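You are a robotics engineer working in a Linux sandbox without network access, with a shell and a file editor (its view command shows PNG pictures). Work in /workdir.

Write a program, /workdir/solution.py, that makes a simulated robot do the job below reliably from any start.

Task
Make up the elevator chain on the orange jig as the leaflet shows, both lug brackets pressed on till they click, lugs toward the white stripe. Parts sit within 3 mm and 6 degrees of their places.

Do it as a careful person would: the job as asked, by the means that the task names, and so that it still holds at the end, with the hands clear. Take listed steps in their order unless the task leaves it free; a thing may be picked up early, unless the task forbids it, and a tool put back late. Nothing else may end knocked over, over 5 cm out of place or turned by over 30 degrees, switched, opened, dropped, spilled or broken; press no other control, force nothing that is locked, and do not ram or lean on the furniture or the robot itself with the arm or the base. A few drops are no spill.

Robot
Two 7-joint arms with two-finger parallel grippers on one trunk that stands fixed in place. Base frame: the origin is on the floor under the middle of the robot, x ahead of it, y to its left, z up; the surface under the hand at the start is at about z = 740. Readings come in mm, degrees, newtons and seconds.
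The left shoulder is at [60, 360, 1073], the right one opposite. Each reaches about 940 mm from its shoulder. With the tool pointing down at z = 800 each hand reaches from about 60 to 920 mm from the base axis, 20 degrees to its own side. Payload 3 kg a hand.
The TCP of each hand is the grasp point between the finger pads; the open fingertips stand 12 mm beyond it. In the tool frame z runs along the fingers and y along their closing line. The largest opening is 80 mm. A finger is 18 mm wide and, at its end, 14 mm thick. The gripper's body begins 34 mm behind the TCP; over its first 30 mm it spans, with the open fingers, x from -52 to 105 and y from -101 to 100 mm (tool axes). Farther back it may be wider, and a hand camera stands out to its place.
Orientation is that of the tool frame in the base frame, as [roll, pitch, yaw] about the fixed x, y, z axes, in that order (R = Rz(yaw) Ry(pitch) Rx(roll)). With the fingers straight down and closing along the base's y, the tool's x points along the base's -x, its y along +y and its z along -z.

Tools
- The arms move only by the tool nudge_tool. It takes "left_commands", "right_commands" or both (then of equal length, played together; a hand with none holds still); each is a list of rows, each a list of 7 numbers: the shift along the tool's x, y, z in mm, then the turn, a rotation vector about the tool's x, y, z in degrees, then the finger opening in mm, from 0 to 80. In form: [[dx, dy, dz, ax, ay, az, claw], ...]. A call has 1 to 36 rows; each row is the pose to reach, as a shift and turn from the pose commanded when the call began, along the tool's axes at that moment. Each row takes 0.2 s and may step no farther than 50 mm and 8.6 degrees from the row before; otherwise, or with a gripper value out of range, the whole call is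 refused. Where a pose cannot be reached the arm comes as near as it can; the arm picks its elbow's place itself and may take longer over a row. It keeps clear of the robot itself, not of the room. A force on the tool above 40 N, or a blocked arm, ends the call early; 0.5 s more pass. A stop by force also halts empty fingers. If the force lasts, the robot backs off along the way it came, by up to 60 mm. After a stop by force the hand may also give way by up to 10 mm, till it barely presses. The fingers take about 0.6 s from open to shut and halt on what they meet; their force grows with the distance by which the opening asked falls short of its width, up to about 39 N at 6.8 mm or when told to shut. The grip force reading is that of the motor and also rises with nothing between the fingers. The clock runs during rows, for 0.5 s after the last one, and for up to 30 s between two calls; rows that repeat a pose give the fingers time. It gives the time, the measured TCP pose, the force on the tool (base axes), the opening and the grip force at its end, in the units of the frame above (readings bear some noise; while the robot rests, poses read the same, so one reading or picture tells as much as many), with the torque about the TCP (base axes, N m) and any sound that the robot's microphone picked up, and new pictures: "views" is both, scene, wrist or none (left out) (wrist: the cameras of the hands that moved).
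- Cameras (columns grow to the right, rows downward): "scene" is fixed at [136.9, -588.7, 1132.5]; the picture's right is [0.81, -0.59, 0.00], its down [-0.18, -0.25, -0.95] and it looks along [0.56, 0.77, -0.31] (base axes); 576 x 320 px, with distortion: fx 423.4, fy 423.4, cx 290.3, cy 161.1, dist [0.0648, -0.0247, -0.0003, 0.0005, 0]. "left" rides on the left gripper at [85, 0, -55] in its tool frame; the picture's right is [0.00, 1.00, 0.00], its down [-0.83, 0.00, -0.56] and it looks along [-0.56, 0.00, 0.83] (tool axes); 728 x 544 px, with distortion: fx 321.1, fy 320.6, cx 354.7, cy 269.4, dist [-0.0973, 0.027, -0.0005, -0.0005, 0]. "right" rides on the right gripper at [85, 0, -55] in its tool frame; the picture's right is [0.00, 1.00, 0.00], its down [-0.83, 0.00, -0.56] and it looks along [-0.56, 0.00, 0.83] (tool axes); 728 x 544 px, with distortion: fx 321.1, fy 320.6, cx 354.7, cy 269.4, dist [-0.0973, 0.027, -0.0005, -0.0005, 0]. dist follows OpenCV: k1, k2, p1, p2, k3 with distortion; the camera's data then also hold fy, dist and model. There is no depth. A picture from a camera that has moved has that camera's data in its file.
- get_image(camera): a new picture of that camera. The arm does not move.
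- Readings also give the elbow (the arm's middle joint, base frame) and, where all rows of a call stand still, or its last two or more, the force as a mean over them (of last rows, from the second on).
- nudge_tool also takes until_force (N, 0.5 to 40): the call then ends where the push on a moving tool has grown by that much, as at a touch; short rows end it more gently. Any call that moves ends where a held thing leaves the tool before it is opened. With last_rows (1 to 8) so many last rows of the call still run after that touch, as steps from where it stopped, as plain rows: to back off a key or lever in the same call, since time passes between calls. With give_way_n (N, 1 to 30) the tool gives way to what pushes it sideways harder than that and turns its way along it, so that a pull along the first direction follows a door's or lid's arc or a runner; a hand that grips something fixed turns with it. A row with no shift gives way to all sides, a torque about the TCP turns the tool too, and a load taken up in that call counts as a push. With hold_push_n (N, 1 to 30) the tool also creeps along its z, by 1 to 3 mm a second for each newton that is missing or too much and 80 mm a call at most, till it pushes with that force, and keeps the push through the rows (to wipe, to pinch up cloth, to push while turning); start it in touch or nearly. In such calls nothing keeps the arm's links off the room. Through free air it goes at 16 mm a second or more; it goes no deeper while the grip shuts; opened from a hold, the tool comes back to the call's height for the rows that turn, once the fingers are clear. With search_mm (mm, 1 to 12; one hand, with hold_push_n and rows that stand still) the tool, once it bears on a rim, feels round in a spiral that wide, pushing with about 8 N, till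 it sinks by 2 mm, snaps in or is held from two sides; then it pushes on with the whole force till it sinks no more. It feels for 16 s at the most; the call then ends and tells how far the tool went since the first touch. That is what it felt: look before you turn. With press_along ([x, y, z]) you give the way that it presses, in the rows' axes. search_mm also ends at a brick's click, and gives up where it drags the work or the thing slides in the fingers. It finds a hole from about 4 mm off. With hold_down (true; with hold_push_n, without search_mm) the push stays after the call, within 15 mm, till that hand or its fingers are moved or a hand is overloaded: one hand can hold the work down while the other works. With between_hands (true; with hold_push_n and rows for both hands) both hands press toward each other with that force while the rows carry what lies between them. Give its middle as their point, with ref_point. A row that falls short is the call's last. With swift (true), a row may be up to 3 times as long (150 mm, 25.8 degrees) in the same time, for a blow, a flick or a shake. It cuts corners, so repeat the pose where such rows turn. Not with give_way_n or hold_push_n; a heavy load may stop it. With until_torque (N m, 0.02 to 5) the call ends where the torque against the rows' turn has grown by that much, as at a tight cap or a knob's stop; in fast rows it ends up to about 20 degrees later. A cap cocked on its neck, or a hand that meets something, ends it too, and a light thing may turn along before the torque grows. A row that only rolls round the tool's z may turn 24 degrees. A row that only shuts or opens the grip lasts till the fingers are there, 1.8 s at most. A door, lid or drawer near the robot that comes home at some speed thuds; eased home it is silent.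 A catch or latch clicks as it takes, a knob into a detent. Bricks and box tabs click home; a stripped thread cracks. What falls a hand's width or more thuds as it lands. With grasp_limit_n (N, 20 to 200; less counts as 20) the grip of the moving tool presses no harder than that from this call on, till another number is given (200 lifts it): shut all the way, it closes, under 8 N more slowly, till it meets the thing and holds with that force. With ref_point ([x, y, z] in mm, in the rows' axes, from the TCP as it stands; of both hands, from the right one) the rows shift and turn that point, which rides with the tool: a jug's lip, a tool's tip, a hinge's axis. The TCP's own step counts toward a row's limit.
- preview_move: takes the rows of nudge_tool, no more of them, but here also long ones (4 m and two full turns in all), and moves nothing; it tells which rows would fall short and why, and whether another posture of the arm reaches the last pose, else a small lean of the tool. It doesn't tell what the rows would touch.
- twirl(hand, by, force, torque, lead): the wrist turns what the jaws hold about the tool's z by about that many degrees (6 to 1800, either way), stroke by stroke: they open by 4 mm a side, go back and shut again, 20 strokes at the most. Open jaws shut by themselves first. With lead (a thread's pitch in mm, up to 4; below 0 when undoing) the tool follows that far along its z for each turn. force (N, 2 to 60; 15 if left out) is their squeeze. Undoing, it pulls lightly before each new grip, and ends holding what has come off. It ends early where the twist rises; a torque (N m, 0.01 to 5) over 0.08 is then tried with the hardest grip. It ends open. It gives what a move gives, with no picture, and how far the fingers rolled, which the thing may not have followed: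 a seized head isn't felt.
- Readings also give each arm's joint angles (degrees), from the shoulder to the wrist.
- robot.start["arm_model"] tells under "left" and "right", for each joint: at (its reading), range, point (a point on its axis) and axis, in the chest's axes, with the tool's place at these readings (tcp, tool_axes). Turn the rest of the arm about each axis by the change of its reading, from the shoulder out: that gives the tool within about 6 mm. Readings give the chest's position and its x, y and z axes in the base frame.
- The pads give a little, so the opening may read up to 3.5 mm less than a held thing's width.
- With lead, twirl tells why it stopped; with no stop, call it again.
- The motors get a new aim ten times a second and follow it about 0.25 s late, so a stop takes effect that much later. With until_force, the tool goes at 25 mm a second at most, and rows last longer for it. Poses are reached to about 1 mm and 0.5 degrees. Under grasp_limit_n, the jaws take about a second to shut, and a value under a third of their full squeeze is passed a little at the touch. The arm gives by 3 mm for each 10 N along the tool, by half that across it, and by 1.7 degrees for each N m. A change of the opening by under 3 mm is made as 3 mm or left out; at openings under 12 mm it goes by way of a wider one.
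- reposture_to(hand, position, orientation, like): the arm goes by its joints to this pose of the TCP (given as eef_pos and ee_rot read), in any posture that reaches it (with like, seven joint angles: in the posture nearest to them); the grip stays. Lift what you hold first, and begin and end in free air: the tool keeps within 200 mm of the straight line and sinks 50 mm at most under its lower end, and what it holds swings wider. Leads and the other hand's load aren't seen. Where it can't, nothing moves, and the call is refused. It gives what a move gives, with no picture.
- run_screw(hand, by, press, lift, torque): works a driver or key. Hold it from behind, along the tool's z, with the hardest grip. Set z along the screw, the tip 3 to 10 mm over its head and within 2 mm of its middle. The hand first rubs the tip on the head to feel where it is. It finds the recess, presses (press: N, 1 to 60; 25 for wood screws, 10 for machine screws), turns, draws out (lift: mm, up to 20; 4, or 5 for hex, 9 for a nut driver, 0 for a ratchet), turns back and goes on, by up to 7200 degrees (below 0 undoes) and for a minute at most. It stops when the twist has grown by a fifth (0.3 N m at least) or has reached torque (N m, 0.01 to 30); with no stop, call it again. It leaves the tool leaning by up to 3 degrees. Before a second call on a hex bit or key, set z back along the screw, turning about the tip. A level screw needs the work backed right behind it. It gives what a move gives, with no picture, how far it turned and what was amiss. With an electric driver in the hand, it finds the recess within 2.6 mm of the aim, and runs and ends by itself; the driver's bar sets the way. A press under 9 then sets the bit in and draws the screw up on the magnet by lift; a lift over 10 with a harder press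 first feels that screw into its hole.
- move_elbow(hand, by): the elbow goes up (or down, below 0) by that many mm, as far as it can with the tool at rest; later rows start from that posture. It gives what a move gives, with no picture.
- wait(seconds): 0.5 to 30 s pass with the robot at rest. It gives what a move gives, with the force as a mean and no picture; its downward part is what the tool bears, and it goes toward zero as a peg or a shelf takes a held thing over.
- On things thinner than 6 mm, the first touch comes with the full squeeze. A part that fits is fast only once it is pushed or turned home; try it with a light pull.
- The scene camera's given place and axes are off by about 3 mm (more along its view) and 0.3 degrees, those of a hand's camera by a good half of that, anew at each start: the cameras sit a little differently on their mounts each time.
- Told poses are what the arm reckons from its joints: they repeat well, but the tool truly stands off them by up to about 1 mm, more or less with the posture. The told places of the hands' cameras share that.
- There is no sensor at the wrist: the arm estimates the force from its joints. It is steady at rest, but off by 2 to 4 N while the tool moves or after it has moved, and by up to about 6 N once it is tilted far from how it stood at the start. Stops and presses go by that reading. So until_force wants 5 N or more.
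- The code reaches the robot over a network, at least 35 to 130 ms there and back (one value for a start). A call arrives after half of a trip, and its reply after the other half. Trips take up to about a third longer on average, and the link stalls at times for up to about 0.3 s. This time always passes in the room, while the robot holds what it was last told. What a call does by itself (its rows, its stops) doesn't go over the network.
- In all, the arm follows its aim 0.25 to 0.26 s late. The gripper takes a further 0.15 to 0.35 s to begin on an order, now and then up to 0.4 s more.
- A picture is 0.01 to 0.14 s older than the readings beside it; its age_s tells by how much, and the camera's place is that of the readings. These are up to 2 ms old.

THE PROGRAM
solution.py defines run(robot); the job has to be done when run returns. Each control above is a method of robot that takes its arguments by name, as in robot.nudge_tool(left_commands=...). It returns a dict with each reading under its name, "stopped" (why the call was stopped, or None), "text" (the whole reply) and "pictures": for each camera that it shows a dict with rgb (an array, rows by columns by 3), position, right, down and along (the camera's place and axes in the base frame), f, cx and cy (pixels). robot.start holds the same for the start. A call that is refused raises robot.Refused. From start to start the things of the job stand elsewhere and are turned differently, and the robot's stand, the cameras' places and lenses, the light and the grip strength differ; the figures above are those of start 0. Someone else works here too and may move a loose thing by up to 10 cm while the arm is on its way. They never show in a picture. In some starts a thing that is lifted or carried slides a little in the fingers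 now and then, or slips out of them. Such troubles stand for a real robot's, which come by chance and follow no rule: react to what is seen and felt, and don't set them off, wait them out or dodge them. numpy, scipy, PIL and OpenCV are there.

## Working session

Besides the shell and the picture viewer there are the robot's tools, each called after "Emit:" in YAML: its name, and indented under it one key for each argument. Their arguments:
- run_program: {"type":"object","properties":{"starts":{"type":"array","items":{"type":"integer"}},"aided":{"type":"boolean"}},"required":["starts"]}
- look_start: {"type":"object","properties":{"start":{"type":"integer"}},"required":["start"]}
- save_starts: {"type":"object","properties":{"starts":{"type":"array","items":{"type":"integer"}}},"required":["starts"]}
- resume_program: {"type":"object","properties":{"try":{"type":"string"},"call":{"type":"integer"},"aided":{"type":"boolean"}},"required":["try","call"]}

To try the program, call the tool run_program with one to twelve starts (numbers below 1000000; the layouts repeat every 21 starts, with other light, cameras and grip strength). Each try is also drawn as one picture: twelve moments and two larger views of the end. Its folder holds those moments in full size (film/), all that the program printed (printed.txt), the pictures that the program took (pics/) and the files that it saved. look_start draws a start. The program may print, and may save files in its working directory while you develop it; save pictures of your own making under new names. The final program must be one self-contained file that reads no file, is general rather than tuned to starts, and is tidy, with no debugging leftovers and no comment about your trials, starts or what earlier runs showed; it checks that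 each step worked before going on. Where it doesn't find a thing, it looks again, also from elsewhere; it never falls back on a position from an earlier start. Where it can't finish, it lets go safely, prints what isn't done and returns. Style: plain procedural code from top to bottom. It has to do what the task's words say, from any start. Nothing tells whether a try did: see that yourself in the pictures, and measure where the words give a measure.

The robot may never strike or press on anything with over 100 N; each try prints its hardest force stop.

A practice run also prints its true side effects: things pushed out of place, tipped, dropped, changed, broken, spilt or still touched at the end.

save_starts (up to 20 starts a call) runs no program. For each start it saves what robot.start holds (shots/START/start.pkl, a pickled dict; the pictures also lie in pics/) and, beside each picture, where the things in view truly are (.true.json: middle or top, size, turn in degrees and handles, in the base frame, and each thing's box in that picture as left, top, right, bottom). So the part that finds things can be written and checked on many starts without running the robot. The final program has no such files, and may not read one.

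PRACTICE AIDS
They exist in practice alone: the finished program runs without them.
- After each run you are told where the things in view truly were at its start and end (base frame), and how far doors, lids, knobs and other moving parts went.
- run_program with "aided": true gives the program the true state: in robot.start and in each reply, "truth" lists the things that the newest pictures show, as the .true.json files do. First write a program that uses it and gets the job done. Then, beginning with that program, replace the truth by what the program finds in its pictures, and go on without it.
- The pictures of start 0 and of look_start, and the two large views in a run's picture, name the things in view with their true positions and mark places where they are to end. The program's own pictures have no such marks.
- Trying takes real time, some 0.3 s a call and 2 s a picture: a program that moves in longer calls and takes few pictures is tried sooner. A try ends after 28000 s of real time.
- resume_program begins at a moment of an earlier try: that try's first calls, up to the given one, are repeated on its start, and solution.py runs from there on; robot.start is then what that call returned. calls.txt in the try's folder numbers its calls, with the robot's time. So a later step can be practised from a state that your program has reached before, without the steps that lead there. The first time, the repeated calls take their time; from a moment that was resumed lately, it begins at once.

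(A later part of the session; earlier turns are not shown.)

```bash
cd /workdir; cat src/c2_plan.py; cat dev/off.py dev/sheet.py
```

```text
# ---------------------------------------------------------------- planning grasps
# A way to hold a part: where (x, y), the width there, the turns of the hand, the heights of the
# fingertips over the part's underside, a cost, and the most that the hand may lean.

ANY_TURN = range(0, 360, 10)
HOLDS = {
    "pin link": [(0, 0, 73.0, (90, 270), (12, 17), 0, 60)] + [(x, 0, 9.5, ANY_TURN, (7, 16), 3, 75) for x in (-HALF, HALF)],
    "bush link": [(0, 0, 29.0, (0, 180), (0.6,), 0, 10)] + [(x, 0, 15.0, ANY_TURN, (5.5, 10), 2, 75) for x in (-HALF, HALF)],
    "roller": [(0, 0, 39.7, ANY_TURN, (1.5, 5), 0, 75)],
    "sidebar": [(0, 0, 29.0, (0, 180), (0.6,), 0, 10)],
    "lug bracket": [(0, LUG_Y, 4.0, (0, 180), (6,), 0, 30), (0, LUG_Y, 44.0, (90, 270), (10,), 3, 40)],
}
LIKE_TURNS = {"pin link": (0, 180), "bush link": (0, 180), "roller": range(0, 360, 15), "sidebar": (0, 180), "lug bracket": (0,)}
BODY = np.vstack([skin(block(HAND_BOXES), 12.0)[0], skin(block([(-50, 50, -50, 50, -215, -100)]), 40.0)[0]])


def cells_of(points):
    return tuple(np.clip(points[..., k] - AREA[k][0] + 0.5, 0, AREA[k][1] - AREA[k][0] - 1).astype(int) for k in (0, 1))


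def stamp(heights, points):
    np.maximum.at(heights, cells_of(points), points[:, 2])


def map_ground(views):
    """A height map of what stays put: table, board, jig with its cleats, racks and the leaflet."""
    grid = ground_grid(TABLE_Z)
    across = carry(inverse(state["jig"]), grid.reshape(-1, 3)).reshape(grid.shape)[..., 1]
    light = mosaic(views, grid).mean(2)
    behind = (across > BOARD[3] + 25) & (light > 0)
    table, paper = np.percentile(light[behind], [30, 95])
    leaflet = largest_patch(ndimage.binary_opening(behind & (light > (table + paper) / 2), iterations=3)) | (across > BOARD[3] + 190)
    rise = 2.0 * CELL * np.cumsum(np.maximum.accumulate(ndimage.binary_dilation(leaflet, iterations=2), 0), 0)
    heights = cv2.resize((TABLE_Z + rise).astype(np.float32), None, fx=CELL, fy=CELL)
    cleats = (-JIG_HALF - 10, JIG_HALF + 10, -JIG_SIDE - 10, JIG_SIDE + 10, 0, 10)
    stamp(heights, carry(state["jig"], np.vstack([skin(block([BOARD, cleats]), 0.9)[0], SHAPES["jig"]["skin"]])))
    for part in state["loose"]:
        if abs(part["pose"][2, 3] - BOARD_Z - RACK_TOP) < 3:
            rack = carry(part["pose"], skin(block([(-15, 15, -19, 19, -1, 0)]), 0.7)[0])
            stamp(heights, rack * [1, 1, 0] + (BOARD_Z + RACK_TOP) * Z)
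    state["ground"] = heights


def terrain(without=None, extra=()):
    heights = state["ground"].copy()
    for part in [*state["loose"], *state["placed"], *extra]:
        if part is not without:
            stamp(heights, carry(part["pose"], SHAPES[part["kind"]]["skin"]))
    return heights


def widen(heights, margin):
    return cv2.dilate(heights, cv2.getStructuringElement(cv2.MORPH_ELLIPSE, (2 * margin + 1,) * 2))


def headroom(heights, poses, points):
    """For each pose, the least height of the points over the height map."""
    points = carry(poses, points)
    return (points[..., 2] - heights[cells_of(points)]).min(-1)


@cache
def finger_points(opening):
    return skin(block(finger_boxes(opening)), 3.0)[0]


def stretch(hand, tools):
    """How far the wrist is from the shoulder; the arm is straight at FULL_STRETCH."""
    flange = tools[..., :3, 3] - 207 * tools[..., :3, 2] - [60, 360 * SIDE[hand], 1073]
    along = (flange * tools[..., :3, 2]).sum(-1)
    return np.hypot(np.sqrt((flange ** 2).sum(-1) - along ** 2) - 88, along)


def swing_and_twist(hand, tools):
    """Tool poses as a lean from the vertical, a yaw, and how far that is from the middle of the wrist's range."""
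    lean = unit(np.cross(-Z, tools[..., :3, 2])) * np.degrees(np.arccos(np.clip(-tools[..., 2, 2:3], -1, 1)))
    yaw = yaw_of(Rotation.from_rotvec(-lean, degrees=True).as_matrix() @ tools[..., :3, :3]) - 180
    middle = np.degrees(np.arctan2(tools[..., 1, 3] - 360 * SIDE[hand], tools[..., 0, 3] - 60)) - 45 * SIDE[hand]
    return lean, middle + wrap(yaw - middle), wrap(yaw - middle)


def posture_cost(hand, tools):
    lean, _, twist = swing_and_twist(hand, tools)
    lean, spare = np.linalg.norm(lean, axis=-1), FULL_STRETCH - stretch(hand, tools)
    cost = (np.maximum(45 - spare, 0) / 22) ** 2 + (np.maximum(14 - spare, 0) / 5) ** 2 + (lean / 30) ** 2
    return np.where((spare > 3) & (lean < 60) & (abs(twist) < 148), cost + (np.maximum(abs(twist) - 110, 0) / 30) ** 2, np.inf)


def room_cost(maps, tools, points):
    """Nothing for a hand with room to spare, more where it is tight, and endless where it would touch."""
    cost = np.full(len(tools), np.inf)
    clear = headroom(maps[2], tools, BODY) > 2.5
    clear[clear] = headroom(maps[0], tools[clear], points) > 0.1
    cost[clear] = 1.5 * (headroom(maps[1], tools[clear], points) < 0.1)
    return cost


def margin_maps(without=None, extra=()):
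    heights = terrain(without, extra)
    return [widen(heights, margin) for margin in (1, 3, 6)]


@cache
def grips_of(hold):
    """Tool poses in the part's frame for one way to hold it, with their leans and costs."""
    x, y, _, turns, floors, price, most = hold
    rows = []
    for floor in floors:
        for lean in range(-most, most + 1, 5):
            height = floor + 9 * (np.cos(np.radians(lean)) + abs(np.sin(np.radians(lean))))
            for depth in (3, 7) if abs(lean) > 25 else (3,):
                grip = tool_pose([0, 0, height - (depth - 3) * np.cos(np.radians(lean))], 0, lean) @ frame(-depth * Z)
                cost = price + 0.2 * (floor - floors[0]) + 2 * (lean / min(most, 45)) ** 2 + 0.4 * (depth - 3)
                rows += [(frame([x, y, 0], turn * Z) @ grip, lean, cost) for turn in turns]
    return [np.array(column) for column in zip(*rows)]


def find_grasps(part, extra=()):
    """The ways in which a hand can take a part from where it lies, the cheapest first."""
    with_part, without_part = margin_maps(None, extra), margin_maps(part, extra)
    grasps = []
    for hold in HOLDS[part["kind"]]:
        width, (grips, leans, prices) = hold[2], grips_of(hold)
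        openings = np.minimum([width + 20, width + 11], 80)
        for hand in SIDE:
            costs = prices + posture_cost(hand, part["pose"] @ grips)
            ways = np.flatnonzero(np.isfinite(costs))
            tools = part["pose"] @ grips[ways]
            rooms = np.array([room_cost(with_part, tools, finger_points(opening)) + 0.3 * k for k, opening in enumerate(openings)])
            costs = costs[ways] + rooms.min(0) + room_cost(without_part, tools, finger_points(width))
            for missed in state["missed"]:
                costs += 3 * (np.linalg.norm(tools[:, :3, 3] - missed[:3, 3], axis=1) < 10) * (abs(tools[:, :3, 1] @ missed[:3, 1]) > 0.93)
            grasps += [{"hand": hand, "grip": grips[k], "lean": leans[k], "width": width, "opening": opening, "cost": cost}
                       for k, opening, cost in zip(ways, openings[rooms.argmin(0)], costs) if cost < np.inf]
    return sorted(grasps, key=lambda grasp: grasp["cost"])


def release_opening(grasp):
    return min(grasp["width"] + 10, 80)


def best_plan(kind, grasps, goals, maps, most):
    """The cheapest of the grasps with which the part can be set down at one of the goals, with its pose there.
    Where the hand would lean more than the most, the part is set down askew and falls level."""
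    best = {"cost": np.inf}
    for grasp in grasps:
        if grasp["cost"] > best["cost"]:
            break
        excess = grasp["lean"] - np.clip(grasp["lean"], -most, most)
        askew = grasp["grip"] @ frame(turn=excess * Y) @ inverse(grasp["grip"])
        askew[2, 3] -= carry(askew, SHAPES[kind]["skin"][::9])[:, 2].min()
        if excess and most < 40:
            continue
        tools = goals @ askew @ grasp["grip"]
        costs = grasp["cost"] + 0.3 * askew[2, 3] + posture_cost(grasp["hand"], tools)
        ways = np.flatnonzero(costs < best["cost"])
        if len(ways):
            costs = costs[ways] + room_cost(maps, tools[ways], finger_points(release_opening(grasp)))
            if costs.min() < best["cost"]:
                goal = goals[ways[costs.argmin()]]
                best = dict(grasp, cost=costs.min(), goal=goal, release=goal @ askew)
    return best


def like_poses(kind, pose):
    return np.array([pose @ frame(turn=turn * Z) for turn in LIKE_TURNS[kind]])


def free_spots(part):
    """Level poses on free pieces of the board, those handiest for both arms first."""
    spots = [carry(state["jig"], [x, y, 0]) for x in range(-300, 301, 10) for y in range(-180, -60, 10)]
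    spots.sort(key=lambda spot: np.hypot(spot[0] - 620, spot[1]))
    around = SHAPES[part["kind"]]["skin"][::20] * [1, 1, 0]
    heights, board = terrain(part), cv2.erode(state["ground"], np.ones((25, 25)))
    poses = []
    for margin in (32, 22, 12):
        wide = widen(heights, margin)
        for spot in spots:
            for turn in (0,) if part["kind"] == "roller" else (0, 90):
                pose = frame(spot, (yaw_of(state["jig"]) + turn) * Z)
                cells = cells_of(carry(pose, around))
                fresh = all(np.linalg.norm(pose[:3] @ [40, 0, 0, 1] - other[:3] @ [40, 0, 0, 1]) > 50 for other in poses)
                if wide[cells].max() < BOARD_Z + 1 and board[cells].min() > BOARD_Z - 1 and fresh:
                    poses.append(pose)
        if len(poses) > 3:
            break
    return poses[:5]


def plan_to_board(part, seat, extra=()):
    """A plan that lays the part on a free piece of the board from which it can go on to its seat."""
    kind, lying = part["kind"], part["pose"]
    grasps, maps, later_maps = find_grasps(part), margin_maps(part), margin_maps(part, extra)
    best = {"cost": np.inf}
    for spot in free_spots(part):
        for pose in (spot, spot @ frame(turn=180 * Z)) if kind == "lug bracket" else (spot,):
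            first = best_plan(kind, grasps, like_poses(kind, pose), maps, 45)
            if first["cost"] < best["cost"]:
                part["pose"] = first["goal"]
                onward = best_plan(kind, find_grasps(part, extra), like_poses(kind, seat), later_maps, 35)
                part["pose"] = lying
                best = min(best, dict(first, cost=first["cost"] + onward["cost"], seated=False), key=lambda plan: plan["cost"])
    return best


def plan_for(part, seat):
    """How to bring a part to its seat, straight or by way of the board."""
    plan = dict(best_plan(part["kind"], find_grasps(part), like_poses(part["kind"], seat), margin_maps(part), 35), seated=True)
    if plan["cost"] > 5:
        detour = plan_to_board(part, seat)
        if detour["cost"] + 3 < plan["cost"]:
            return detour
    return plan


def shut_in(part, chain):
    """Whether the growing chain would keep the hands from a part."""
    if carry(inverse(state["jig"]), part["pose"][:3, 3])[1] < 0:
        return False
    now, later = (min([grasp["cost"] for grasp in find_grasps(part, extra)], default=np.inf) for extra in ((), chain))
    return later > now + 2


import glob,pickle,sys,os,time
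os.chdir('/workdir')
for f in sorted(glob.glob('src/[a-z]*.py')): exec(compile(open(f).read(),f,'exec'))
np.set_printoptions(suppress=True, precision=2, linewidth=220)
def log(*a): pass
state.update(missed=[],held=None,placed=[])
def truth_of(*a): return ""
KIND={'chain roller':'roller','inner sidebar':'sidebar'}
def loadv(f,own=False):
    d=pickle.load(open(f,'rb')); lens=dict(d['lens']); lens['rgb']=cv2.imdecode(np.frombuffer(d['png'],np.uint8),1)
    state.setdefault('mount',{})
    if own or d['hand'] not in state['mount']: state['mount'][d['hand']]=d['mount']
    v=make_view(lens,d['hand'],d['tool'],d['opening']); v['truth']=d['truth']; return v
def loadrun(r):
    state['mount']={}
    return [loadv(f) for f in sorted(glob.glob(f'{r}/v*.pkl'))]
def overlay(v,things,scale=2,flip=True):
    im=cv2.resize(v['lens']['rgb'][...,::-1],None,fx=scale,fy=scale,interpolation=cv2.INTER_CUBIC)
    for t in things:
        P,_=outline(v,t['kind'],t['pose'])
        for u in project(v,P)[0]: cv2.circle(im,tuple(np.round((u+.5)*scale-.5).astype(int)),0 if scale<3 else 1,(0,255,0),-1)
    return im[::-1,::-1].copy() if flip else im
def show(T): return f"{T[:3,3]} yaw {yaw_of(T):.1f} tilt {tilt_of(T):.1f}"
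def loadcal(r):
    V=loadrun(r); j,state['mount']=pickle.load(open(r+'/cal.pk','rb'))
    for v in V: aim_view(v)
    return V,j
def toimg(c): return np.clip(np.exp(c)-8,0,255).astype(np.uint8)[::-1,::-1,::-1]
WANT={"pin link":2,"bush link":3,"roller":6,"sidebar":3,"lug bracket":2}
def nearest(T,p):
    c=carry(p['pose'],SHAPES[p['kind']]['middle']); T=[t for t in T if 'board' not in t['name']]
    t=min(T,key=lambda t:np.linalg.norm(c-t['centre'])); return t,c-t['centre']
SEATS={"pin link":((-2,2),12),"bush link":((-4,0,4),16),"roller":((-5,-3,-1,1,3,5),20),"sidebar":((-4,0,4),39),"lug bracket":((-2,2),43)}
def truthparts(s):
    import json
    T={}
    for c in ['scene','left','right']:
        for t in json.load(open(f'shots/{s}/pics/000_{c}.true.json'))['things']: T[(t['name'],tuple(t['centre']))]=t
    T=list(T.values()); y0=min(t['centre'][1] for t in T if t['name']=='lug bracket')+270
    state['jig']=frame([770,y0,754],-90*Z); out=[]
    for t in T:
        k=KIND.get(t['name'],t['name']); c=np.array(t['centre'],float)
        g=c+np.stack(np.meshgrid(np.arange(-15,15,.5),np.arange(-15,15,.5),[0]),-1).reshape(-1,3)
        P=resting_poses(k,g,t['yaw']).astype(float); P=P[np.argmin(np.linalg.norm(carry(P,[SHAPES[k]['middle']])[:,0]-c,axis=1)+.1*abs(tilt_of(P)-t['tilt']))]
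        out.append(dict(kind=k,pose=P))
    return out
import sys; exec(open('/workdir/dev/off.py').read())
r=sys.argv[1]; ims=[]; ov='o' in sys.argv[2:]
for i in [a for a in sys.argv[2:] if a!='o']:
    f=f'runs/{r}/v{int(i):03d}.pkl'; v=loadv(f,True); d=pickle.load(open(f,'rb'))
    things=[]
    if ov:
        things=[p for p in d['loose']+d['placed']]
        if d['held']: things=[p for p in things if p is not d['held'][0]]+[dict(kind=d['held'][0]['kind'],pose=d['tool']@d['held'][1])]
    im=overlay(v,things,1); cv2.putText(im,f"{i} {d['hand']} {d['clock']:.0f}s",(5,40),0,.7,(0,0,255),2); ims.append(im)
while len(ims)%2: ims.append(0*ims[0])
cv2.imwrite('pics/sheet.png',np.vstack([np.hstack(ims[i:i+2]) for i in range(0,len(ims),2)]))
```

```bash
cd /workdir; for s in 1 4 5; do echo "=== $s"; grep -v -E "^[0-9]+ (view|bearer|CHECK|TEXT the|stop .* touch)" runs/009_start$s/log.txt | awk '/PLAN bush/{f=1} f' | cut -c1-190 | grep -v -E "^[0-9]+ TEXT" | head -60; done
```

```text
=== 1
214 PLAN bush link [705.89 298.45 754.  ] y4.6 t0.0 -> [770.13  66.58 770.  ] left 0 29.0 49.0 0.27 True
233 measure bush link [706.5  298.86 753.98] y4.5 t0.3 moved [ 0.61  0.41 -0.02] 0.68 531 TRUTH [706.0, 299.0, 768.0] y5.0 t0 d[ 0.43 -0.16 -0.67]
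238 down [ 0.22 -0.43  0.  ] stretch 570.0
240 grip 28.6 39.9 [0.9, 0.0, -0.4]
246 in hand [-0.53 -0.34  0.44] [-0.61  0.11 -0.02] 0.63 448
252 lowered bush link 0.44 [-0.01 -0.33  0.44] [-0.5, 0.9, 1.8] stretch 683.78
255 measure bush link [770.61  66.32 770.31] y-89.3 t0.3 moved [-0.02 -0.42  0.31] 0.72 226 TRUTH [771.0, 66.0, 784.0] y-89.0 t0 d[-0.32  0.34 -0.34]
255 seated? True 0.41
255 PLAN bush link [567.94  41.57 754.  ] y86.6 t0.0 -> [770.06 -60.42 770.  ] right 0 29.0 49.0 0.39 True
275 measure bush link [567.99  41.68 754.45] y86.5 t0.1 moved [0.04 0.1  0.45] 0.7 532 TRUTH [568.0, 42.0, 768.0] y-93.0 t0 d[-0.04 -0.32 -0.2 ]
280 down [-0.13 -0.11 -0.3 ] stretch 568.55
281 grip 28.6 40.7 [-1.2, -2.2, 1.7]
287 in hand [-0.27  0.08  0.52] [ 0.02 -0.04  0.06] 0.62 450
288 stop right stopped in row 5 (right hand): the held thing left the tool; the commanded pose is now the measured one False [ 0.16 -0.64 -1.61] [-0.8, -0.4, 3.0]
291 lowered bush link 39.21 [ 0.34  0.15 39.21] [1.6, -1.4, 3.1] stretch 688.5
291 LOST bush link [770.9 -59.9 821.6] 0.0
291 LOST bush link [770.9 -59.9 821.6] 0.0
291 LOST bush link [770.9 -59.9 821.6] 0.0
331 survey [('bus', 882, 29, 751, 24, 0.7), ('rol', 548, -144, 748, 22, 0.82), ('rol', 569, -248, 754, 0, 0.81), ('rol', 858, 237, 754, 0, 0.78), ('rol', 849, -114, 754, 0, 0.76), ('rol', 62
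397 survey [('bus', 882, 30, 751, 24, 0.72), ('rol', 548, -144, 748, 22, 0.79), ('rol', 569, -248, 754, 0, 0.78), ('rol', 858, 237, 754, 0, 0.77), ('rol', 849, -114, 754, 0, 0.72), ('rol', 6
463 survey [('bus', 882, 30, 751, 24, 0.71), ('rol', 548, -144, 748, 22, 0.77), ('rol', 858, 237, 754, 0, 0.75), ('rol', 569, -248, 754, 0, 0.75), ('rol', 620, -166, 754, 0, 0.72), ('rol', 8
463 PLAN bush link [881.84  29.66 750.74] y70.0 t23.7 -> [620.08 -30.34 754.  ] left -65 15.0 35.0 21.44 False
508 measure bush link [881.24  30.17 750.96] y70.0 t24.1 moved [-0.6   0.52  0.22] 0.71 518 TRUTH [887.0, 30.0, 763.0] y-110.0 t25 d[-0.31  0.17  0.15]
513 down [ 0.35  0.31 -0.09] stretch 713.27
514 grip 14.7 40.2 [1.2, -0.3, 0.5]
519 in hand [-0.81 -0.25  0.23] [ 0.41 -0.7   0.14] 0.67 195
522 board 0.06
523 PLAN bush link [620.08 -30.34 754.  ] y90.0 t0.0 -> [770.06 -60.42 770.  ] right 0 29.0 49.0 0.39 True
545 measure bush link [613.18 -29.74 753.37] y90.8 t1.4 moved [-6.9   0.6  -0.63] 0.52 531 TRUTH [613.0, -31.0, 768.0] y-90.0 t0 d[ 0.43  1.05 -1.28]
549 down [ 0.25 -0.02  0.2 ] stretch 564.55
551 grip 28.6 39.4 [0.6, -1.1, 2.7]
556 in hand [-0.55  0.14  0.45] [ 0.09 -0.01 -0.06] 0.62 446
561 lowered bush link 5.85 [0.39 0.19 5.85] [-1.5, -0.8, 2.6] stretch 689.55
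567 push 8 {'search_mm': 3} [768.1 -60.6 782.7] [-1.0, 0.7, 2.6] [-0.82, -1.38, 8.06]
568 left 0.55
571 measure bush link [768.26 -60.8  770.52] y90.0 t0.3 moved [-2.31 -0.41  0.52] 0.7 215 TRUTH [768.0, -61.0, 784.0] y-90.0 t0 d[ 0.33  0.18 -0.13]
571 seated? True 2.38
609 survey [('rol', 548, -144, 748, 22, 0.82), ('rol', 569, -247, 754, 0, 0.79), ('rol', 849, -114, 754, 0, 0.77), ('rol', 858, 238, 754, 0, 0.76), ('rol', 620, -166, 754, 0, 0.72), ('rol', 
675 survey [('rol', 548, -144, 748, 22, 0.79), ('rol', 569, -247, 754, 0, 0.76), ('rol', 858, 238, 754, 0, 0.76), ('rol', 849, -113, 754, 0, 0.73), ('rol', 620, -166, 754, 0, 0.7), ('rol', 6
723 stop left None True [57.4  27.5  15.28] [0.9, 0.2, 0.4]
728 stop left stopped in row 11 (left hand): the arm was blocked (upper arm on something outside); the commanded pose is now the measured one False [-107.4 -205.    30.4] [0.9, 1.7, -0.6]
740 survey [('rol', 549, -144, 748, 22, 0.77), ('rol', 569, -248, 754, 0, 0.75), ('rol', 849, -114, 754, 0, 0.71), ('rol', 634, 68, 754, 0, 0.71), ('rol', 858, 238, 754, 0, 0.68), ('rol', 62
772 stop left stopped in row 4 (left hand): the arm was blocked (upper arm on something outside); the commanded pose is now the measured one False [-101.  -208.7   29.3] [-0.1, 0.9, -1.3]
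=== 4
166 PLAN bush link [697.45 455.54 751.65] y153.0 t22.1 -> [769.98 216.53 769.97] left -5 29.0 40.0 1.28 True
180 measure bush link [697.58 455.49 751.64] y153.1 t22.9 moved [ 0.13 -0.06 -0.01] 0.69 532 TRUTH [698.0, 461.0, 764.0] y153.0 t23 d[-0.43 -0.32 -0.07]
186 down [ 0.04 -0.09  0.32] stretch 597.76
187 grip 28.4 38.0 [0.2, 0.1, 0.0]
194 in hand [ 0.55 -0.04  0.08] [ 0.11 -0.21  0.06] 0.67 446
196 stop left stopped in row 5 (left hand): the held thing left the tool; the commanded pose is now the measured one False [-0.22 -0.23 -0.22] [1.5, -0.8, -0.9]
199 lowered bush link -0.2 [ 0.07 -0.44 -0.2 ] [1.7, 1.1, 2.3] stretch 645.07
199 LOST bush link [770.2 215.7 782.7] 0.0
199 LOST bush link [770.2 215.7 782.7] 0.0
234 survey [('bus', 863, 77, 754, 0, 0.79), ('bus', 558, 314, 749, 37, 0.74), ('rol', 551, 44, 748, 24, 0.82), ('rol', 856, 274, 754, 0, 0.8), ('rol', 557, 161, 750, 30, 0.79), ('rol', 626, 
303 survey [('bus', 863, 77, 754, 0, 0.77), ('bus', 558, 314, 749, 37, 0.74), ('rol', 551, 44, 748, 24, 0.79), ('rol', 557, 161, 750, 30, 0.78), ('rol', 856, 274, 754, 0, 0.77), ('rol', 626,
370 survey [('bus', 863, 77, 754, 0, 0.77), ('bus', 558, 314, 749, 37, 0.74), ('rol', 551, 44, 748, 24, 0.79), ('rol', 557, 161, 750, 31, 0.76), ('rol', 856, 274, 754, 0, 0.75), ('rol', 626,
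370 PLAN bush link [558.14 313.68 748.7 ] y89.9 t36.9 -> [769.98 216.53 769.97] left -20 15.0 35.0 3.36 True
410 measure bush link [558.72 313.7  749.24] y90.4 t38.5 moved [0.58 0.03 0.55] 0.7 519 TRUTH [550.0, 314.0, 760.0] y90.0 t38 d[ 0.41 -0.37 -0.32]
415 down [-0.28 -0.4  -0.35] stretch 362.37
416 grip 14.8 38.2 [-0.9, -1.4, -0.7]
426 in hand [-0.37  0.06  0.46] [-0.17  0.62 -0.38] 0.69 428
432 lowered bush link 0.51 [ 0.66 -0.29  0.51] [0.5, -0.2, 3.2] stretch 603.92
436 measure bush link [770.37 216.37 770.09] y-90.3 t1.0 moved [ 0.19 -0.47  0.12] 0.76 240 TRUTH [771.0, 217.0, 784.0] y-90.0 t0 d[-0.41 -0.66 -0.56]
436 seated? True 0.47
436 PLAN bush link [862.79  76.83 754.  ] y25.2 t0.0 -> [769.89  89.53 769.97] left 20 15.0 35.0 4.0 True
444 measure bush link [862.18  76.65 754.4 ] y25.0 t0.2 moved [-0.6  -0.18  0.4 ] 0.74 482 TRUTH [863.0, 77.0, 768.0] y-155.0 t0 d[-0.81 -0.31 -0.25]
449 down [-0.44  0.14 -0.1 ] stretch 690.0
450 grip 14.6 36.9 [-0.2, -2.8, -2.3]
459 in hand [-1.23  1.05  0.53] [ 2.75  0.51 -0.55] 0.6 270
464 lowered bush link 1.22 [1.04 0.31 1.22] [-3.4, 0.7, 3.9] stretch 691.5
469 measure bush link [770.8   89.54 770.68] y-89.2 t0.4 moved [ 0.33 -0.34  0.71] 0.68 227 TRUTH [771.0, 89.0, 784.0] y91.0 t0 d[-0.24  0.46  0.03]
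469 seated? True 0.91
502 survey [('rol', 551, 44, 748, 24, 0.78), ('rol', 856, 274, 754, 0, 0.76), ('rol', 557, 161, 750, 30, 0.74), ('rol', 683, 222, 754, 0, 0.7), ('rol', 627, -72, 754, 0, 0.68), ('rol', 592, 
570 survey [('rol', 551, 44, 748, 24, 0.78), ('rol', 856, 274, 754, 0, 0.76), ('rol', 557, 161, 750, 30, 0.75), ('rol', 627, -72, 754, 0, 0.68), ('rol', 683, 222, 754, 0, 0.68), ('rol', 592,
637 survey [('bus', 801, 255, 770, 1, 0.48), ('rol', 551, 44, 748, 24, 0.79), ('rol', 557, 161, 750, 30, 0.77), ('rol', 856, 274, 754, 0, 0.74), ('rol', 627, -72, 754, 0, 0.7), ('rol', 683, 
637 PLAN bush link [801.49 255.   769.54] y12.5 t0.9 -> [769.79 -37.47 769.96] left 15 15.0 35.0 2.75 True
678 measure bush link [802.13 253.93 769.87] y12.1 t1.4 moved [ 0.64 -1.07  0.32] 0.37 457 TRUTH [771.0, 216.0, 784.0] y-90.0 t0 d[31.32 38.2  -0.79]
=== 5
159 PLAN bush link [611.57 312.97 754.  ] y14.0 t0.0 -> [771.   266.52 770.07] left 0 29.0 49.0 0.0 True
168 measure bush link [607.79 315.17 751.38] y14.9 t2.7 moved [-3.79  2.2  -2.62] 0.09 533 TRUTH [656.0, 245.0, 768.0] y21.0 t0 d[-47.76  69.73  -3.29]
202 survey [('bus', 657, 245, 754, 0, 0.79), ('bus', 869, 181, 754, 0, 0.72), ('bus', 870, 264, 754, 0, 0.71), ('rol', 866, 74, 754, 0, 0.76), ('rol', 545, 231, 740, 0, 0.73), ('rol', 562, 2
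202 PLAN bush link [870.16 264.26 754.  ] y157.1 t0.0 -> [771.   266.52 770.07] left 10 15.0 35.0 2.32 True
234 measure bush link [869.57 264.48 754.78] y156.9 t0.5 moved [-0.59  0.22  0.78] 0.7 531 TRUTH [869.0, 265.0, 768.0] y-23.0 t0 d[ 0.49 -0.6   0.13]
240 down [ 0.78 -0.03  0.55] stretch 673.05
241 grip 14.5 34.8 [-0.2, 1.6, 1.8]
248 in hand [-1.26  0.34 -0.07] [-0.14  0.03 -1.16] 0.6 278
254 lowered bush link 9.34 [ 0.5  -0.94  9.34] [-0.9, 0.8, 1.3] stretch 627.87
257 push 8 {'search_mm': 3} [770.7 300.4 787.8] [-0.2, -0.2, 2.8] [-1.59, -0.36, 4.94]
258 left -0.86
262 measure bush link [771.14 267.68 769.42] y90.5 t0.2 moved [ 0.23  0.18 -0.65] 0.75 230 TRUTH [771.0, 267.0, 784.0] y-89.0 t0 d[ 0.15  0.64 -1.23]
262 seated? True 0.74
262 PLAN bush link [656.9  245.15 754.  ] y21.4 t0.0 -> [770.64 139.52 770.04] left 0 29.0 49.0 0.0 True
275 measure bush link [657.41 245.9  754.76] y21.3 t0.6 moved [0.5  0.75 0.76] 0.73 533 TRUTH [656.0, 245.0, 768.0] y21.0 t0 d[1.29 0.84 0.11]
281 down [ 0.13 -0.33 -0.7 ] stretch 529.8
282 stop left stopped in row 1 (left hand): the force on the tool passed its limit at 40 N (the readings are from after the stop); the commanded pose is now the measured one False [-0.01  0.
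282 grip 32.3 0.1 [0.0, 0.8, 0.2]
319 survey [('bus', 657, 245, 754, 0, 0.78), ('bus', 869, 181, 754, 0, 0.72), ('rol', 562, 21, 751, 38, 0.78), ('rol', 546, 100, 740, 0, 0.73), ('rol', 545, 231, 740, 0, 0.7), ('rol', 866, 7
319 PLAN bush link [656.53 245.05 754.  ] y21.3 t0.0 -> [770.64 139.52 770.04] left 0 15.0 35.0 2.0 True
358 measure bush link [657.03 245.36 754.02] y21.2 t0.3 moved [0.51 0.31 0.02] 0.71 501 TRUTH [656.0, 245.0, 768.0] y21.0 t0 d[ 1.09  0.39 -0.63]
362 down [-0.55  0.17 -0.4 ] stretch 502.31
364 grip 14.9 33.9 [-0.6, -0.3, 1.3]
370 in hand [ 0.2  -0.1   0.29] [-0.16  0.16  0.25] 0.55 434
377 lowered bush link 1.14 [0.78 0.24 1.14] [-1.1, 0.6, 2.3] stretch 672.5
380 measure bush link [772.03 139.3  770.4 ] y89.9 t1.0 moved [0.76 0.13 0.36] 0.65 224 TRUTH [771.0, 140.0, 784.0] y90.0 t0 d[ 0.8  -0.76 -0.26]
380 seated? True 0.74
380 PLAN bush link [868.98 181.26 754.  ] y149.4 t0.0 -> [770.27  12.52 770.01] left 10 15.0 35.0 2.57 True
387 measure bush link [868.65 180.05 755.79] y149.3 t0.4 moved [-0.33 -1.21  1.79] 0.71 515 TRUTH [868.0, 182.0, 768.0] y-31.0 t0 d[ 0.58 -2.01  1.13]
392 down [0.02 0.7  0.39] stretch 683.88
394 grip 14.5 33.8 [-0.1, 2.0, 0.0]
400 in hand [-0.41  0.2   0.55] [ 0.01  1.35 -1.86] 0.55 220
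405 lowered bush link 13.08 [ 0.16 -0.01 13.08] [-1.0, 0.3, 0.1] stretch 670.06
412 push 8 {'search_mm': 3} [768.6  45.4 799.5] [2.3, 0.8, -0.6] [-0.1, 0.9, 6.17]
414 left 10.78
417 in hand [-0.18 -0.17 -0.48] [ 1.21 -0.87  0.44] 0.5 224
424 lowered bush link 10.91 [ 0.36 -0.14 10.91] [0.6, 1.4, 1.2] stretch 663.97
441 push 8 {'search_mm': 3} [768.6  45.  798.6] [-2.1, 2.5, 7.0] [0.44, 1.21, 7.07]
442 left 9.61
446 in hand [-1.01  0.17  0.67] [ 0.39  1.45 -0.59] 0.51 224
452 lowered bush link 10.64 [ 0.04 -0.48 10.64] [-0.7, 0.7, -1.1] stretch 663.86
469 push 8 {'search_mm': 3} [766.5  43.9 798.1] [2.0, -1.5, 6.5] [-0.38, 0.58, 6.88]
470 left 8.94
```

```bash
cd /workdir; cat runs/009_*/log.txt | grep TEXT | cut -d' ' -f3- | sed 's/[0-9.-]\+/N/g' | cut -c1-220 | sort | uniq -c | sort -rn | head -30
```

```text
   1847 left joints allow a turn about the tool's z of: [N, N]
    842 right joints allow a turn about the tool's z of: [N, N]
    174 left joints allow a turn about the tool's z of: [N, N] // stops so far: N, the hardest at N N
    115 right joints allow a turn about the tool's z of: [N, N] // stops so far: N, the hardest at N N
     53 right hand out of reach, approached as far as the arm can: row N (row N: joint N at its end (N is at the shoulder); short by N mm and N degrees) // right joints allow a turn about the tool's z of: [N, N]
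     51 right joints allow a turn about the tool's z of: [N, N] // hardest press of base, trunk or arm so far: N N // stops so far: N
     20 left joints allow a turn about the tool's z of: [N, N] // the left forearm leant on something, up to N N // hardest press of base, trunk or arm so far: N N // stops so far: N // stopped in row N (left hand): the arm was 
     18 left joints allow a turn about the tool's z of: [N, N] // hardest press of base, trunk or arm so far: N N // stops so far: N
     12 left joints allow a turn about the tool's z of: [N, N] // the left tool went since the first touch: [N, N, N] // stopped in row N (left hand): it sank and bears again, or is held from two sides; the commanded pose is now
     10 left hand out of reach, approached as far as the arm can: row N (row N: joint N at its end (N is at the shoulder); short by N mm and N degrees) // left joints allow a turn about the tool's z of: [N, N]
      9 right hand out of reach, approached as far as the arm can: row N (row N: joint N at its end (N is at the shoulder); short by N mm and N degrees) // right joints allow a turn about the tool's z of: [N, N] // the right too
      9 left hand out of reach, approached as far as the arm can: row N (row N: joint N, N at its end (N is at the shoulder); short by N mm and N degrees) // left joints allow a turn about the tool's z of: [N, N] // hardest pres
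      7 left joints allow a turn about the tool's z of: [N, N] // the left tool went since the first touch: [N, N, N]
      6 the left forearm leant on something, up to N N // hardest press of base, trunk or arm so far: N N // stops so far: N
      6 hardest press of base, trunk or arm so far: N N // stops so far: N
      5 right hand out of reach, approached as far as the arm can: row N (row N: joint N, N at its end (N is at the shoulder); short by N mm and N degrees) // right joints allow a turn about the tool's z of: [N, N]
      5 left joints allow a turn about the tool's z of: [N, N] // the left forearm leant on something, up to N N // hardest press of base, trunk or arm so far: N N // stops so far: N
      4 left joints allow a turn about the tool's z of: [N, N] // heard: snap
      4 left hand out of reach, approached as far as the arm can: row N (row N: joint N at its end (N is at the shoulder); short by N mm and N degrees) // left joints allow a turn about the tool's z of: [N, N] // hardest press o
      3 right joints allow a turn about the tool's z of: [N, N] // the right tool went since the first touch: [N, N, N] // stopped in row N (right hand): it sank and bears again, or is held from two sides; the commanded pose is 
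      3 right joints allow a turn about the tool's z of: [N, N] // stopped in row N (right hand): the held thing left the tool; the commanded pose is now the measured one
      3 right joints allow a turn about the tool's z of: [N, N] // heard: snap
      3 left joints allow a turn about the tool's z of: [N, N] // the left upper arm leant on something, up to N N // hardest press of base, trunk or arm so far: N N // stops so far: N // stopped in row N (left hand): the arm wa
      3 left hand out of reach, approached as far as the arm can: row N (row N: joint N, N at its end (N is at the shoulder); short by N mm and N degrees) // left joints allow a turn about the tool's z of: [N, N]
      2 left joints allow a turn about the tool's z of: [N, N] // the left tool went since the first touch: [N, N, N] // stops so far: N, the hardest at N N // stopped in row N (left hand): it sank and bears again, or is held fr
      2 left joints allow a turn about the tool's z of: [N, N] // the left tool went since the first touch: [N, N, N] // stops so far: N, the hardest at N N
      2 left joints allow a turn about the tool's z of: [N, N] // stops so far: N, the hardest at N N // stopped in row N (left hand): the force on the tool passed its limit at N N (the readings are from after the stop); the com
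      2 left joints allow a turn about the tool's z of: [N, N] // stopped in row N (left hand): the held thing left the tool; the commanded pose is now the measured one
      1 right joints allow a turn about the tool's z of: [N, N] // heard: snap // stops so far: N, the hardest at N N
      1 left joints allow a turn about the tool's z of: [N, N] // heard: snap // stops so far: N, the hardest at N N
```

```bash
cd /workdir; f(){ grep -v -E "^[0-9]+ (view|bearer|CHECK|TEXT|stop .* touch)" runs/009_start$1/log.txt | cut -c1-170; }; for s in 8 11 13; do echo "=== $s"; f $s | grep -E "PLAN|LOST|survey|stop|push|seated\? False|no plan|board|left" | grep -v -E "PLAN (pin|bush)" | cut -c1-150 | head -50; done
```

```text
=== 8
75 survey [('pin', 862, 137, 754, 0, 0.7), ('pin', 864, 324, 754, 0, 0.68), ('bus', 652, 260, 754, 0, 0.77), ('bus', 727, 348, 754, 0, 0.7), ('bus', 5
203 push 8 {'search_mm': 3} [766.9 -40.4 798. ] [1.7, 2.8, 6.5] [-1.56, 1.19, 5.58]
204 left 2.86
336 push 8 {'search_mm': 3} [ 769.2 -169.2  790. ] [-1.2, 0.9, 1.1] [-1.85, 0.72, 6.51]
337 left 1.25
342 PLAN roller [541.71  95.23 740.  ] y0.5 t0.0 -> [769.88 148.37 773.96] left 0 39.7 59.7 0.0 True
381 PLAN roller [864.74  43.68 754.  ] y-0.2 t0.0 -> [769.85  84.87 773.95] left -30 39.7 59.7 5.08 True
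457 survey [('rol', 840, -135, 754, 0, 0.78), ('rol', 562, -174, 752, 40, 0.73), ('rol', 561, 18, 752, 39, 0.7), ('rol', 552, -264, 748, 25, 0.67), ('
524 survey [('rol', 840, -135, 754, 0, 0.71), ('rol', 562, -174, 752, 40, 0.7), ('rol', 561, 18, 752, 39, 0.69), ('rol', 552, -263, 748, 24, 0.68), ('
591 survey [('rol', 552, -263, 748, 24, 0.7), ('rol', 561, 17, 752, 39, 0.68), ('rol', 840, -135, 754, 0, 0.68), ('rol', 562, -174, 753, 40, 0.68), ('
591 PLAN roller [561.45  17.33 752.49] y-1.2 t39.4 -> [769.85  84.87 773.95] left 15 39.7 59.7 1.14 True
669 push 8 {'search_mm': 3} [768.5  85.  808.5] [-3.8, 1.0, 6.8] [0.33, 0.17, 4.92]
670 left 20.14
685 push 8 {'search_mm': 3} [771.3  85.5 808.6] [-0.5, 1.2, -0.8] [-1.59, 2.5, 5.61]
687 left 20.34
712 push 8 {'search_mm': 3} [769.7  86.2 808.5] [-1.6, -8.9, 4.8] [-0.82, -0.3, 4.69]
713 left 20.23
754 survey [('rol', 840, -135, 754, 0, 0.76), ('rol', 562, -174, 752, 39, 0.73), ('rol', 621, -2, 754, 0, 0.72), ('rol', 552, -264, 748, 24, 0.66), ('
822 survey [('rol', 840, -135, 754, 0, 0.73), ('rol', 562, -174, 752, 39, 0.7), ('rol', 621, -2, 754, 0, 0.69), ('rol', 552, -264, 748, 24, 0.68), ('s
888 survey [('rol', 840, -135, 754, 0, 0.7), ('rol', 621, -2, 754, 0, 0.7), ('rol', 552, -264, 749, 24, 0.69), ('rol', 562, -174, 752, 39, 0.68), ('si
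888 PLAN roller [620.97  -1.57 754.  ] y1.3 t0.0 -> [769.85  84.87 773.95] left 0 39.7 59.7 0.03 True
955 push 8 {'search_mm': 3} [767.3  84.9 806.8] [1.7, 0.2, -3.0] [-0.49, -0.99, 5.48]
956 left 19.05
982 push 8 {'search_mm': 3} [767.6  84.2 806.8] [2.0, 0.8, 6.9] [-0.12, 0.5, 5.34]
983 left 19.17
1008 push 8 {'search_mm': 3} [769.   84.3 806.8] [-1.7, 0.4, 7.1] [-0.74, 0.9, 5.4]
1009 left 19.44
=== 11
75 survey [('pin', 825, 410, 754, 0, 0.66), ('pin', 763, 409, 754, 0, 0.63), ('bus', 813, 507, 751, 22, 0.75), ('bus', 690, 279, 754, 0, 0.73), ('bus'
215 push 8 {'search_mm': 3} [770.2 172.9 791.6] [-1.0, -0.2, 1.2] [-0.38, -0.75, 3.57]
215 left 1.76
249 PLAN roller [587.84 377.08 754.  ] y2.0 t0.0 -> [770.34 298.01 774.06] left 0 39.7 59.7 0.0 True
280 PLAN roller [544.1  283.96 740.  ] y0.2 t0.0 -> [770.39 234.51 774.05] left 0 39.7 59.7 0.0 True
316 push 8 {'search_mm': 3} [768.  235.5 787. ] [0.7, 0.5, -1.0] [-0.77, 0.76, 5.07]
317 left 0.28
353 survey [('rol', 839, -219, 754, 0, 0.77), ('rol', 880, 120, 752, 34, 0.76), ('rol', 563, 104, 752, 40, 0.69), ('rol', 621, 28, 754, 0, 0.69), ('si
419 survey [('rol', 840, -219, 754, 0, 0.79), ('rol', 880, 120, 752, 34, 0.75), ('rol', 563, 104, 752, 40, 0.71), ('rol', 621, 28, 754, 0, 0.69), ('si
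484 survey [('rol', 840, -219, 754, 0, 0.81), ('rol', 880, 119, 751, 34, 0.77), ('rol', 562, 104, 752, 40, 0.7), ('rol', 621, 28, 754, 0, 0.69), ('sid
484 PLAN roller [880.35 119.48 751.26] y-1.1 t33.6 -> [600.61 -50.87 754.02] left -60 39.7 50.7 11.05 False
542 board -0.73
544 PLAN roller [562.39 104.47 751.93] y1.9 t40.2 -> [770.39 234.51 774.05] left 15 39.7 59.7 1.18 True
576 push 8 {'search_mm': 3} [772.5 235.  809.3] [-4.6, 1.9, 1.5] [-0.32, 1.85, 7.19]
577 left 20.73
596 push 8 {'search_mm': 3} [772.6 235.9 808.7] [-0.6, 1.2, 1.4] [-0.83, 1.41, 6.47]
597 left 20.25
614 push 8 {'search_mm': 3} [768.8 236.5 808.5] [0.5, 0.2, -0.3] [-0.73, 1.26, 6.42]
615 left 20.31
655 survey [('rol', 840, -219, 754, 0, 0.81), ('rol', 600, 98, 754, 0, 0.7), ('rol', 621, 28, 754, 0, 0.7), ('rol', 600, -52, 754, 0, 0.67), ('sid', 6
721 survey [('rol', 839, -219, 754, 0, 0.8), ('rol', 600, 98, 754, 0, 0.7), ('rol', 621, 28, 754, 0, 0.7), ('rol', 600, -53, 754, 0, 0.68), ('sid', 64
787 survey [('rol', 839, -219, 754, 0, 0.79), ('rol', 600, 98, 754, 0, 0.7), ('rol', 621, 28, 754, 0, 0.69), ('rol', 599, -53, 754, 0, 0.69), ('sid', 
787 PLAN roller [599.76  98.28 754.  ] y3.3 t0.0 -> [770.39 234.51 774.05] left 0 39.7 59.7 0.0 True
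859 push 8 {'search_mm': 3} [772.  235.6 807.3] [-1.3, -0.4, 1.7] [0.67, 0.38, 6.5]
860 left 20.16
885 push 8 {'search_mm': 3} [771.1 233.9 806.9] [-0.1, 2.9, 6.4] [-0.01, 0.23, 6.44]
886 left 19.77
911 push 8 {'search_mm': 3} [769.2 234.  807.3] [2.7, 1.6, 6.8] [0.46, 1.32, 6.18]
912 left 20.07
=== 13
74 survey [('pin', 854, 266, 754, 0, 0.74), ('pin', 844, 372, 754, 0, 0.71), ('bus', 704, 309, 754, 0, 0.8), ('bus', 690, 180, 754, 0, 0.77), ('bus', 
74 PLAN roller [862.69 -14.77 754.  ] y-0.3 t0.0 -> [619.77  -0.39 753.98] right -35 39.7 59.7 6.6 False
135 board 0.34
317 survey [('bus', 649, 117, 754, 0, 0.79), ('rol', 550, 290, 748, 23, 0.79), ('rol', 548, 19, 748, 22, 0.74), ('rol', 554, 153, 749, 27, 0.73), ('ro
374 PLAN roller [550.47 289.84 748.05] y1.3 t23.0 -> [770.08 198.12 773.95] left -10 39.7 59.7 0.4 True
411 PLAN roller [619.94 214.53 754.  ] y2.6 t0.0 -> [769.98 134.62 773.96] left 0 39.7 59.7 0.0 True
441 PLAN roller [554.5  152.55 749.08] y0.2 t26.6 -> [769.88  71.12 773.97] left -10 39.7 59.7 0.52 True
470 PLAN roller [548.46  19.09 747.61] y0.6 t21.5 -> [769.78   7.62 773.97] left 10 39.7 59.7 0.37 True
501 PLAN roller [620.25  -0.33 754.  ] y3.7 t0.0 -> [769.68 -55.88 773.98] right 5 39.7 59.7 0.08 True
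528 stop right None True [ 6.7   1.93 -0.34] [0.0, 1.5, -0.5]
532 stop right None True [ 1.35 12.84 -8.16] [0.3, 1.8, -0.1]
533 stop right None True [ 1.92 10.12 -8.21] [-0.6, 2.8, 0.3]
534 stop right None True [ 1.1   9.77 -8.06] [-1.2, 2.4, -0.1]
535 stop right None True [  0.75   7.43 -38.58] [-0.5, 2.0, 0.2]
552 push 8 {'search_mm': 3} [761.7 -51.8 819.7] [-1.5, 0.2, 8.3] [-1.14, 1.16, 7.5]
553 left 32.18
554 stop right None True [ 2.4  27.57  9.49] [-1.7, 2.9, -1.1]
558 stop right None True [  0.91  26.02 -17.26] [-1.0, 0.6, -0.3]
559 stop right None True [  1.85  23.96 -16.13] [-1.0, 1.1, 0.1]
559 stop right None True [  1.57  21.37 -14.52] [-0.1, 2.4, -1.3]
561 stop right None True [  0.84  17.47 -42.73] [-0.9, 1.8, -0.2]
578 push 8 {'search_mm': 3} [754.4 -46.3 820. ] [-0.6, -1.3, 7.2] [-0.84, 0.95, 7.54]
579 left 32.03
580 stop right None True [ 2.98 35.37  9.27] [0.3, 2.0, -0.5]
582 stop right None True [  2.15 -12.48   6.43] [0.1, 1.9, -1.2]
585 stop right None True [  4.5   13.73 -10.26] [-0.1, 2.0, -1.2]
586 stop right None True [ 5.09 11.78 -9.89] [-1.6, 2.9, -0.5]
586 stop right None True [ 5.98  9.72 -9.23] [-1.3, 2.6, -0.4]
587 stop right None True [  5.     9.3  -40.71] [0.0, 2.3, 0.8]
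605 push 8 {'search_mm': 3} [759.2 -52.5 819.5] [-2.6, 0.4, 8.7] [-0.99, 0.8, 7.47]
606 stop right None True [ -1.01   0.1  -33.72] [-1.2, 1.0, 9.0]
606 left 32.23
650 survey [('rol', 619, -1, 754, 0, 0.66), ('rol', 594, -270, 756, 2, 0.63), ('sid', 648, -230, 766, 0, 0.68), ('sid', 704, -230, 766, 0, 0.66), ('si
650 PLAN roller [619.45  -0.53 754.  ] y-3.2 t0.0 -> [769.68 -55.88 773.98] right 5 39.7 59.7 0.08 True
682 stop right None True [4.59 1.11 0.16] [-0.4, 0.5, -0.9]
686 stop right None True [ 1.14 12.76 -9.13] [-0.5, 0.5, -0.4]
687 stop right None True [ 2.24 10.44 -8.29] [-0.7, 1.5, -0.8]
688 stop right None True [ 1.45  9.3  -7.64] [-0.5, 2.3, -0.6]
688 stop right None True [  0.98   6.53 -38.34] [-0.4, 0.9, 0.2]
706 push 8 {'search_mm': 3} [761.7 -50.9 819.4] [-2.1, -0.6, 7.3] [-0.69, 0.86, 6.97]
707 left 32.0
708 stop right None True [ 1.25 29.25  9.42] [-1.1, 2.6, -1.7]
712 stop right None True [  2.87  19.79 -13.13] [-0.3, 1.9, -0.7]
713 stop right None True [  3.07  14.12 -10.44] [-0.7, 2.1, -0.2]
714 stop right None True [ 3.26 13.21 -9.65] [-1.0, 1.1, 0.2]
714 stop right None True [  2.38  11.13 -40.33] [-0.3, 1.3, -1.3]
732 push 8 {'search_mm': 3} [758.5 -49.7 819.5] [-0.1, 2.1, 8.0] [-1.17, 1.58, 6.76]
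733 stop right None True [ -1.79  -0.02 -33.9 ] [-0.6, 2.3, 8.1]
733 left 32.44
734 stop right None True [ 3.91 35.84 14.75] [-0.5, 1.5, -1.1]
```

```bash
cd /workdir; grep -h -E "leant|blocked" runs/009_*/log.txt | head -3 | cut -c1-500; for s in 0 1 3 4 5 8 9 10 11 12 13 15; do echo "== $s: leant $(grep -c leant runs/009_start$s/log.txt) oor $(grep -c 'TEXT.*out of reach' runs/009_start$s/log.txt) snap $(grep -c snap runs/009_start$s/log.txt) left-tool $(grep -c 'TEXT.*left the tool' runs/009_start$s/log.txt) $(grep -o 'hardest press of base, trunk or arm so far: [0-9]* N' runs/009_start$s/log.txt | tail -1)"; done; grep -h "out of reach" runs/009_*/log.txt | grep TEXT | grep -o "joint [0-9, ]* at its end" | sort | uniq -c
```

```text
728 TEXT left joints allow a turn about the tool's z of: [220.0, -100.0] // the left upper arm leant on something, up to 72 N // hardest press of base, trunk or arm so far: 31 N // stops so far: 1 // stopped in row 11 (left hand): the arm was blocked (upper arm on something outside); the commanded pose is now the measured one
728 stop left stopped in row 11 (left hand): the arm was blocked (upper arm on something outside); the commanded pose is now the measured one False [-107.4 -205.    30.4] [0.9, 1.7, -0.6]
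772 TEXT left joints allow a turn about the tool's z of: [220.0, -100.0] // the left upper arm leant on something, up to 41 N // hardest press of base, trunk or arm so far: 38 N // stops so far: 2 // stopped in row 4 (left hand): the arm was blocked (upper arm on something outside); the commanded pose is now the measured one
== 0: leant 0 oor 0 snap 2 left-tool 0 
== 1: leant 2 oor 1 snap 0 left-tool 1 hardest press of base, trunk or arm so far: 38 N
== 3: leant 0 oor 0 snap 2 left-tool 1 
== 4: leant 0 oor 0 snap 0 left-tool 1 
== 5: leant 0 oor 0 snap 0 left-tool 0 
== 8: leant 0 oor 0 snap 0 left-tool 0 
== 9: leant 32 oor 15 snap 0 left-tool 0 hardest press of base, trunk or arm so far: 301 N
== 10: leant 0 oor 0 snap 3 left-tool 1 
== 11: leant 0 oor 0 snap 0 left-tool 0 
== 12: leant 0 oor 0 snap 2 left-tool 0 
== 13: leant 0 oor 67 snap 0 left-tool 0 
== 15: leant 0 oor 10 snap 0 left-tool 1 
     76 joint 1 at its end
     17 joint 1, 2 at its end
```

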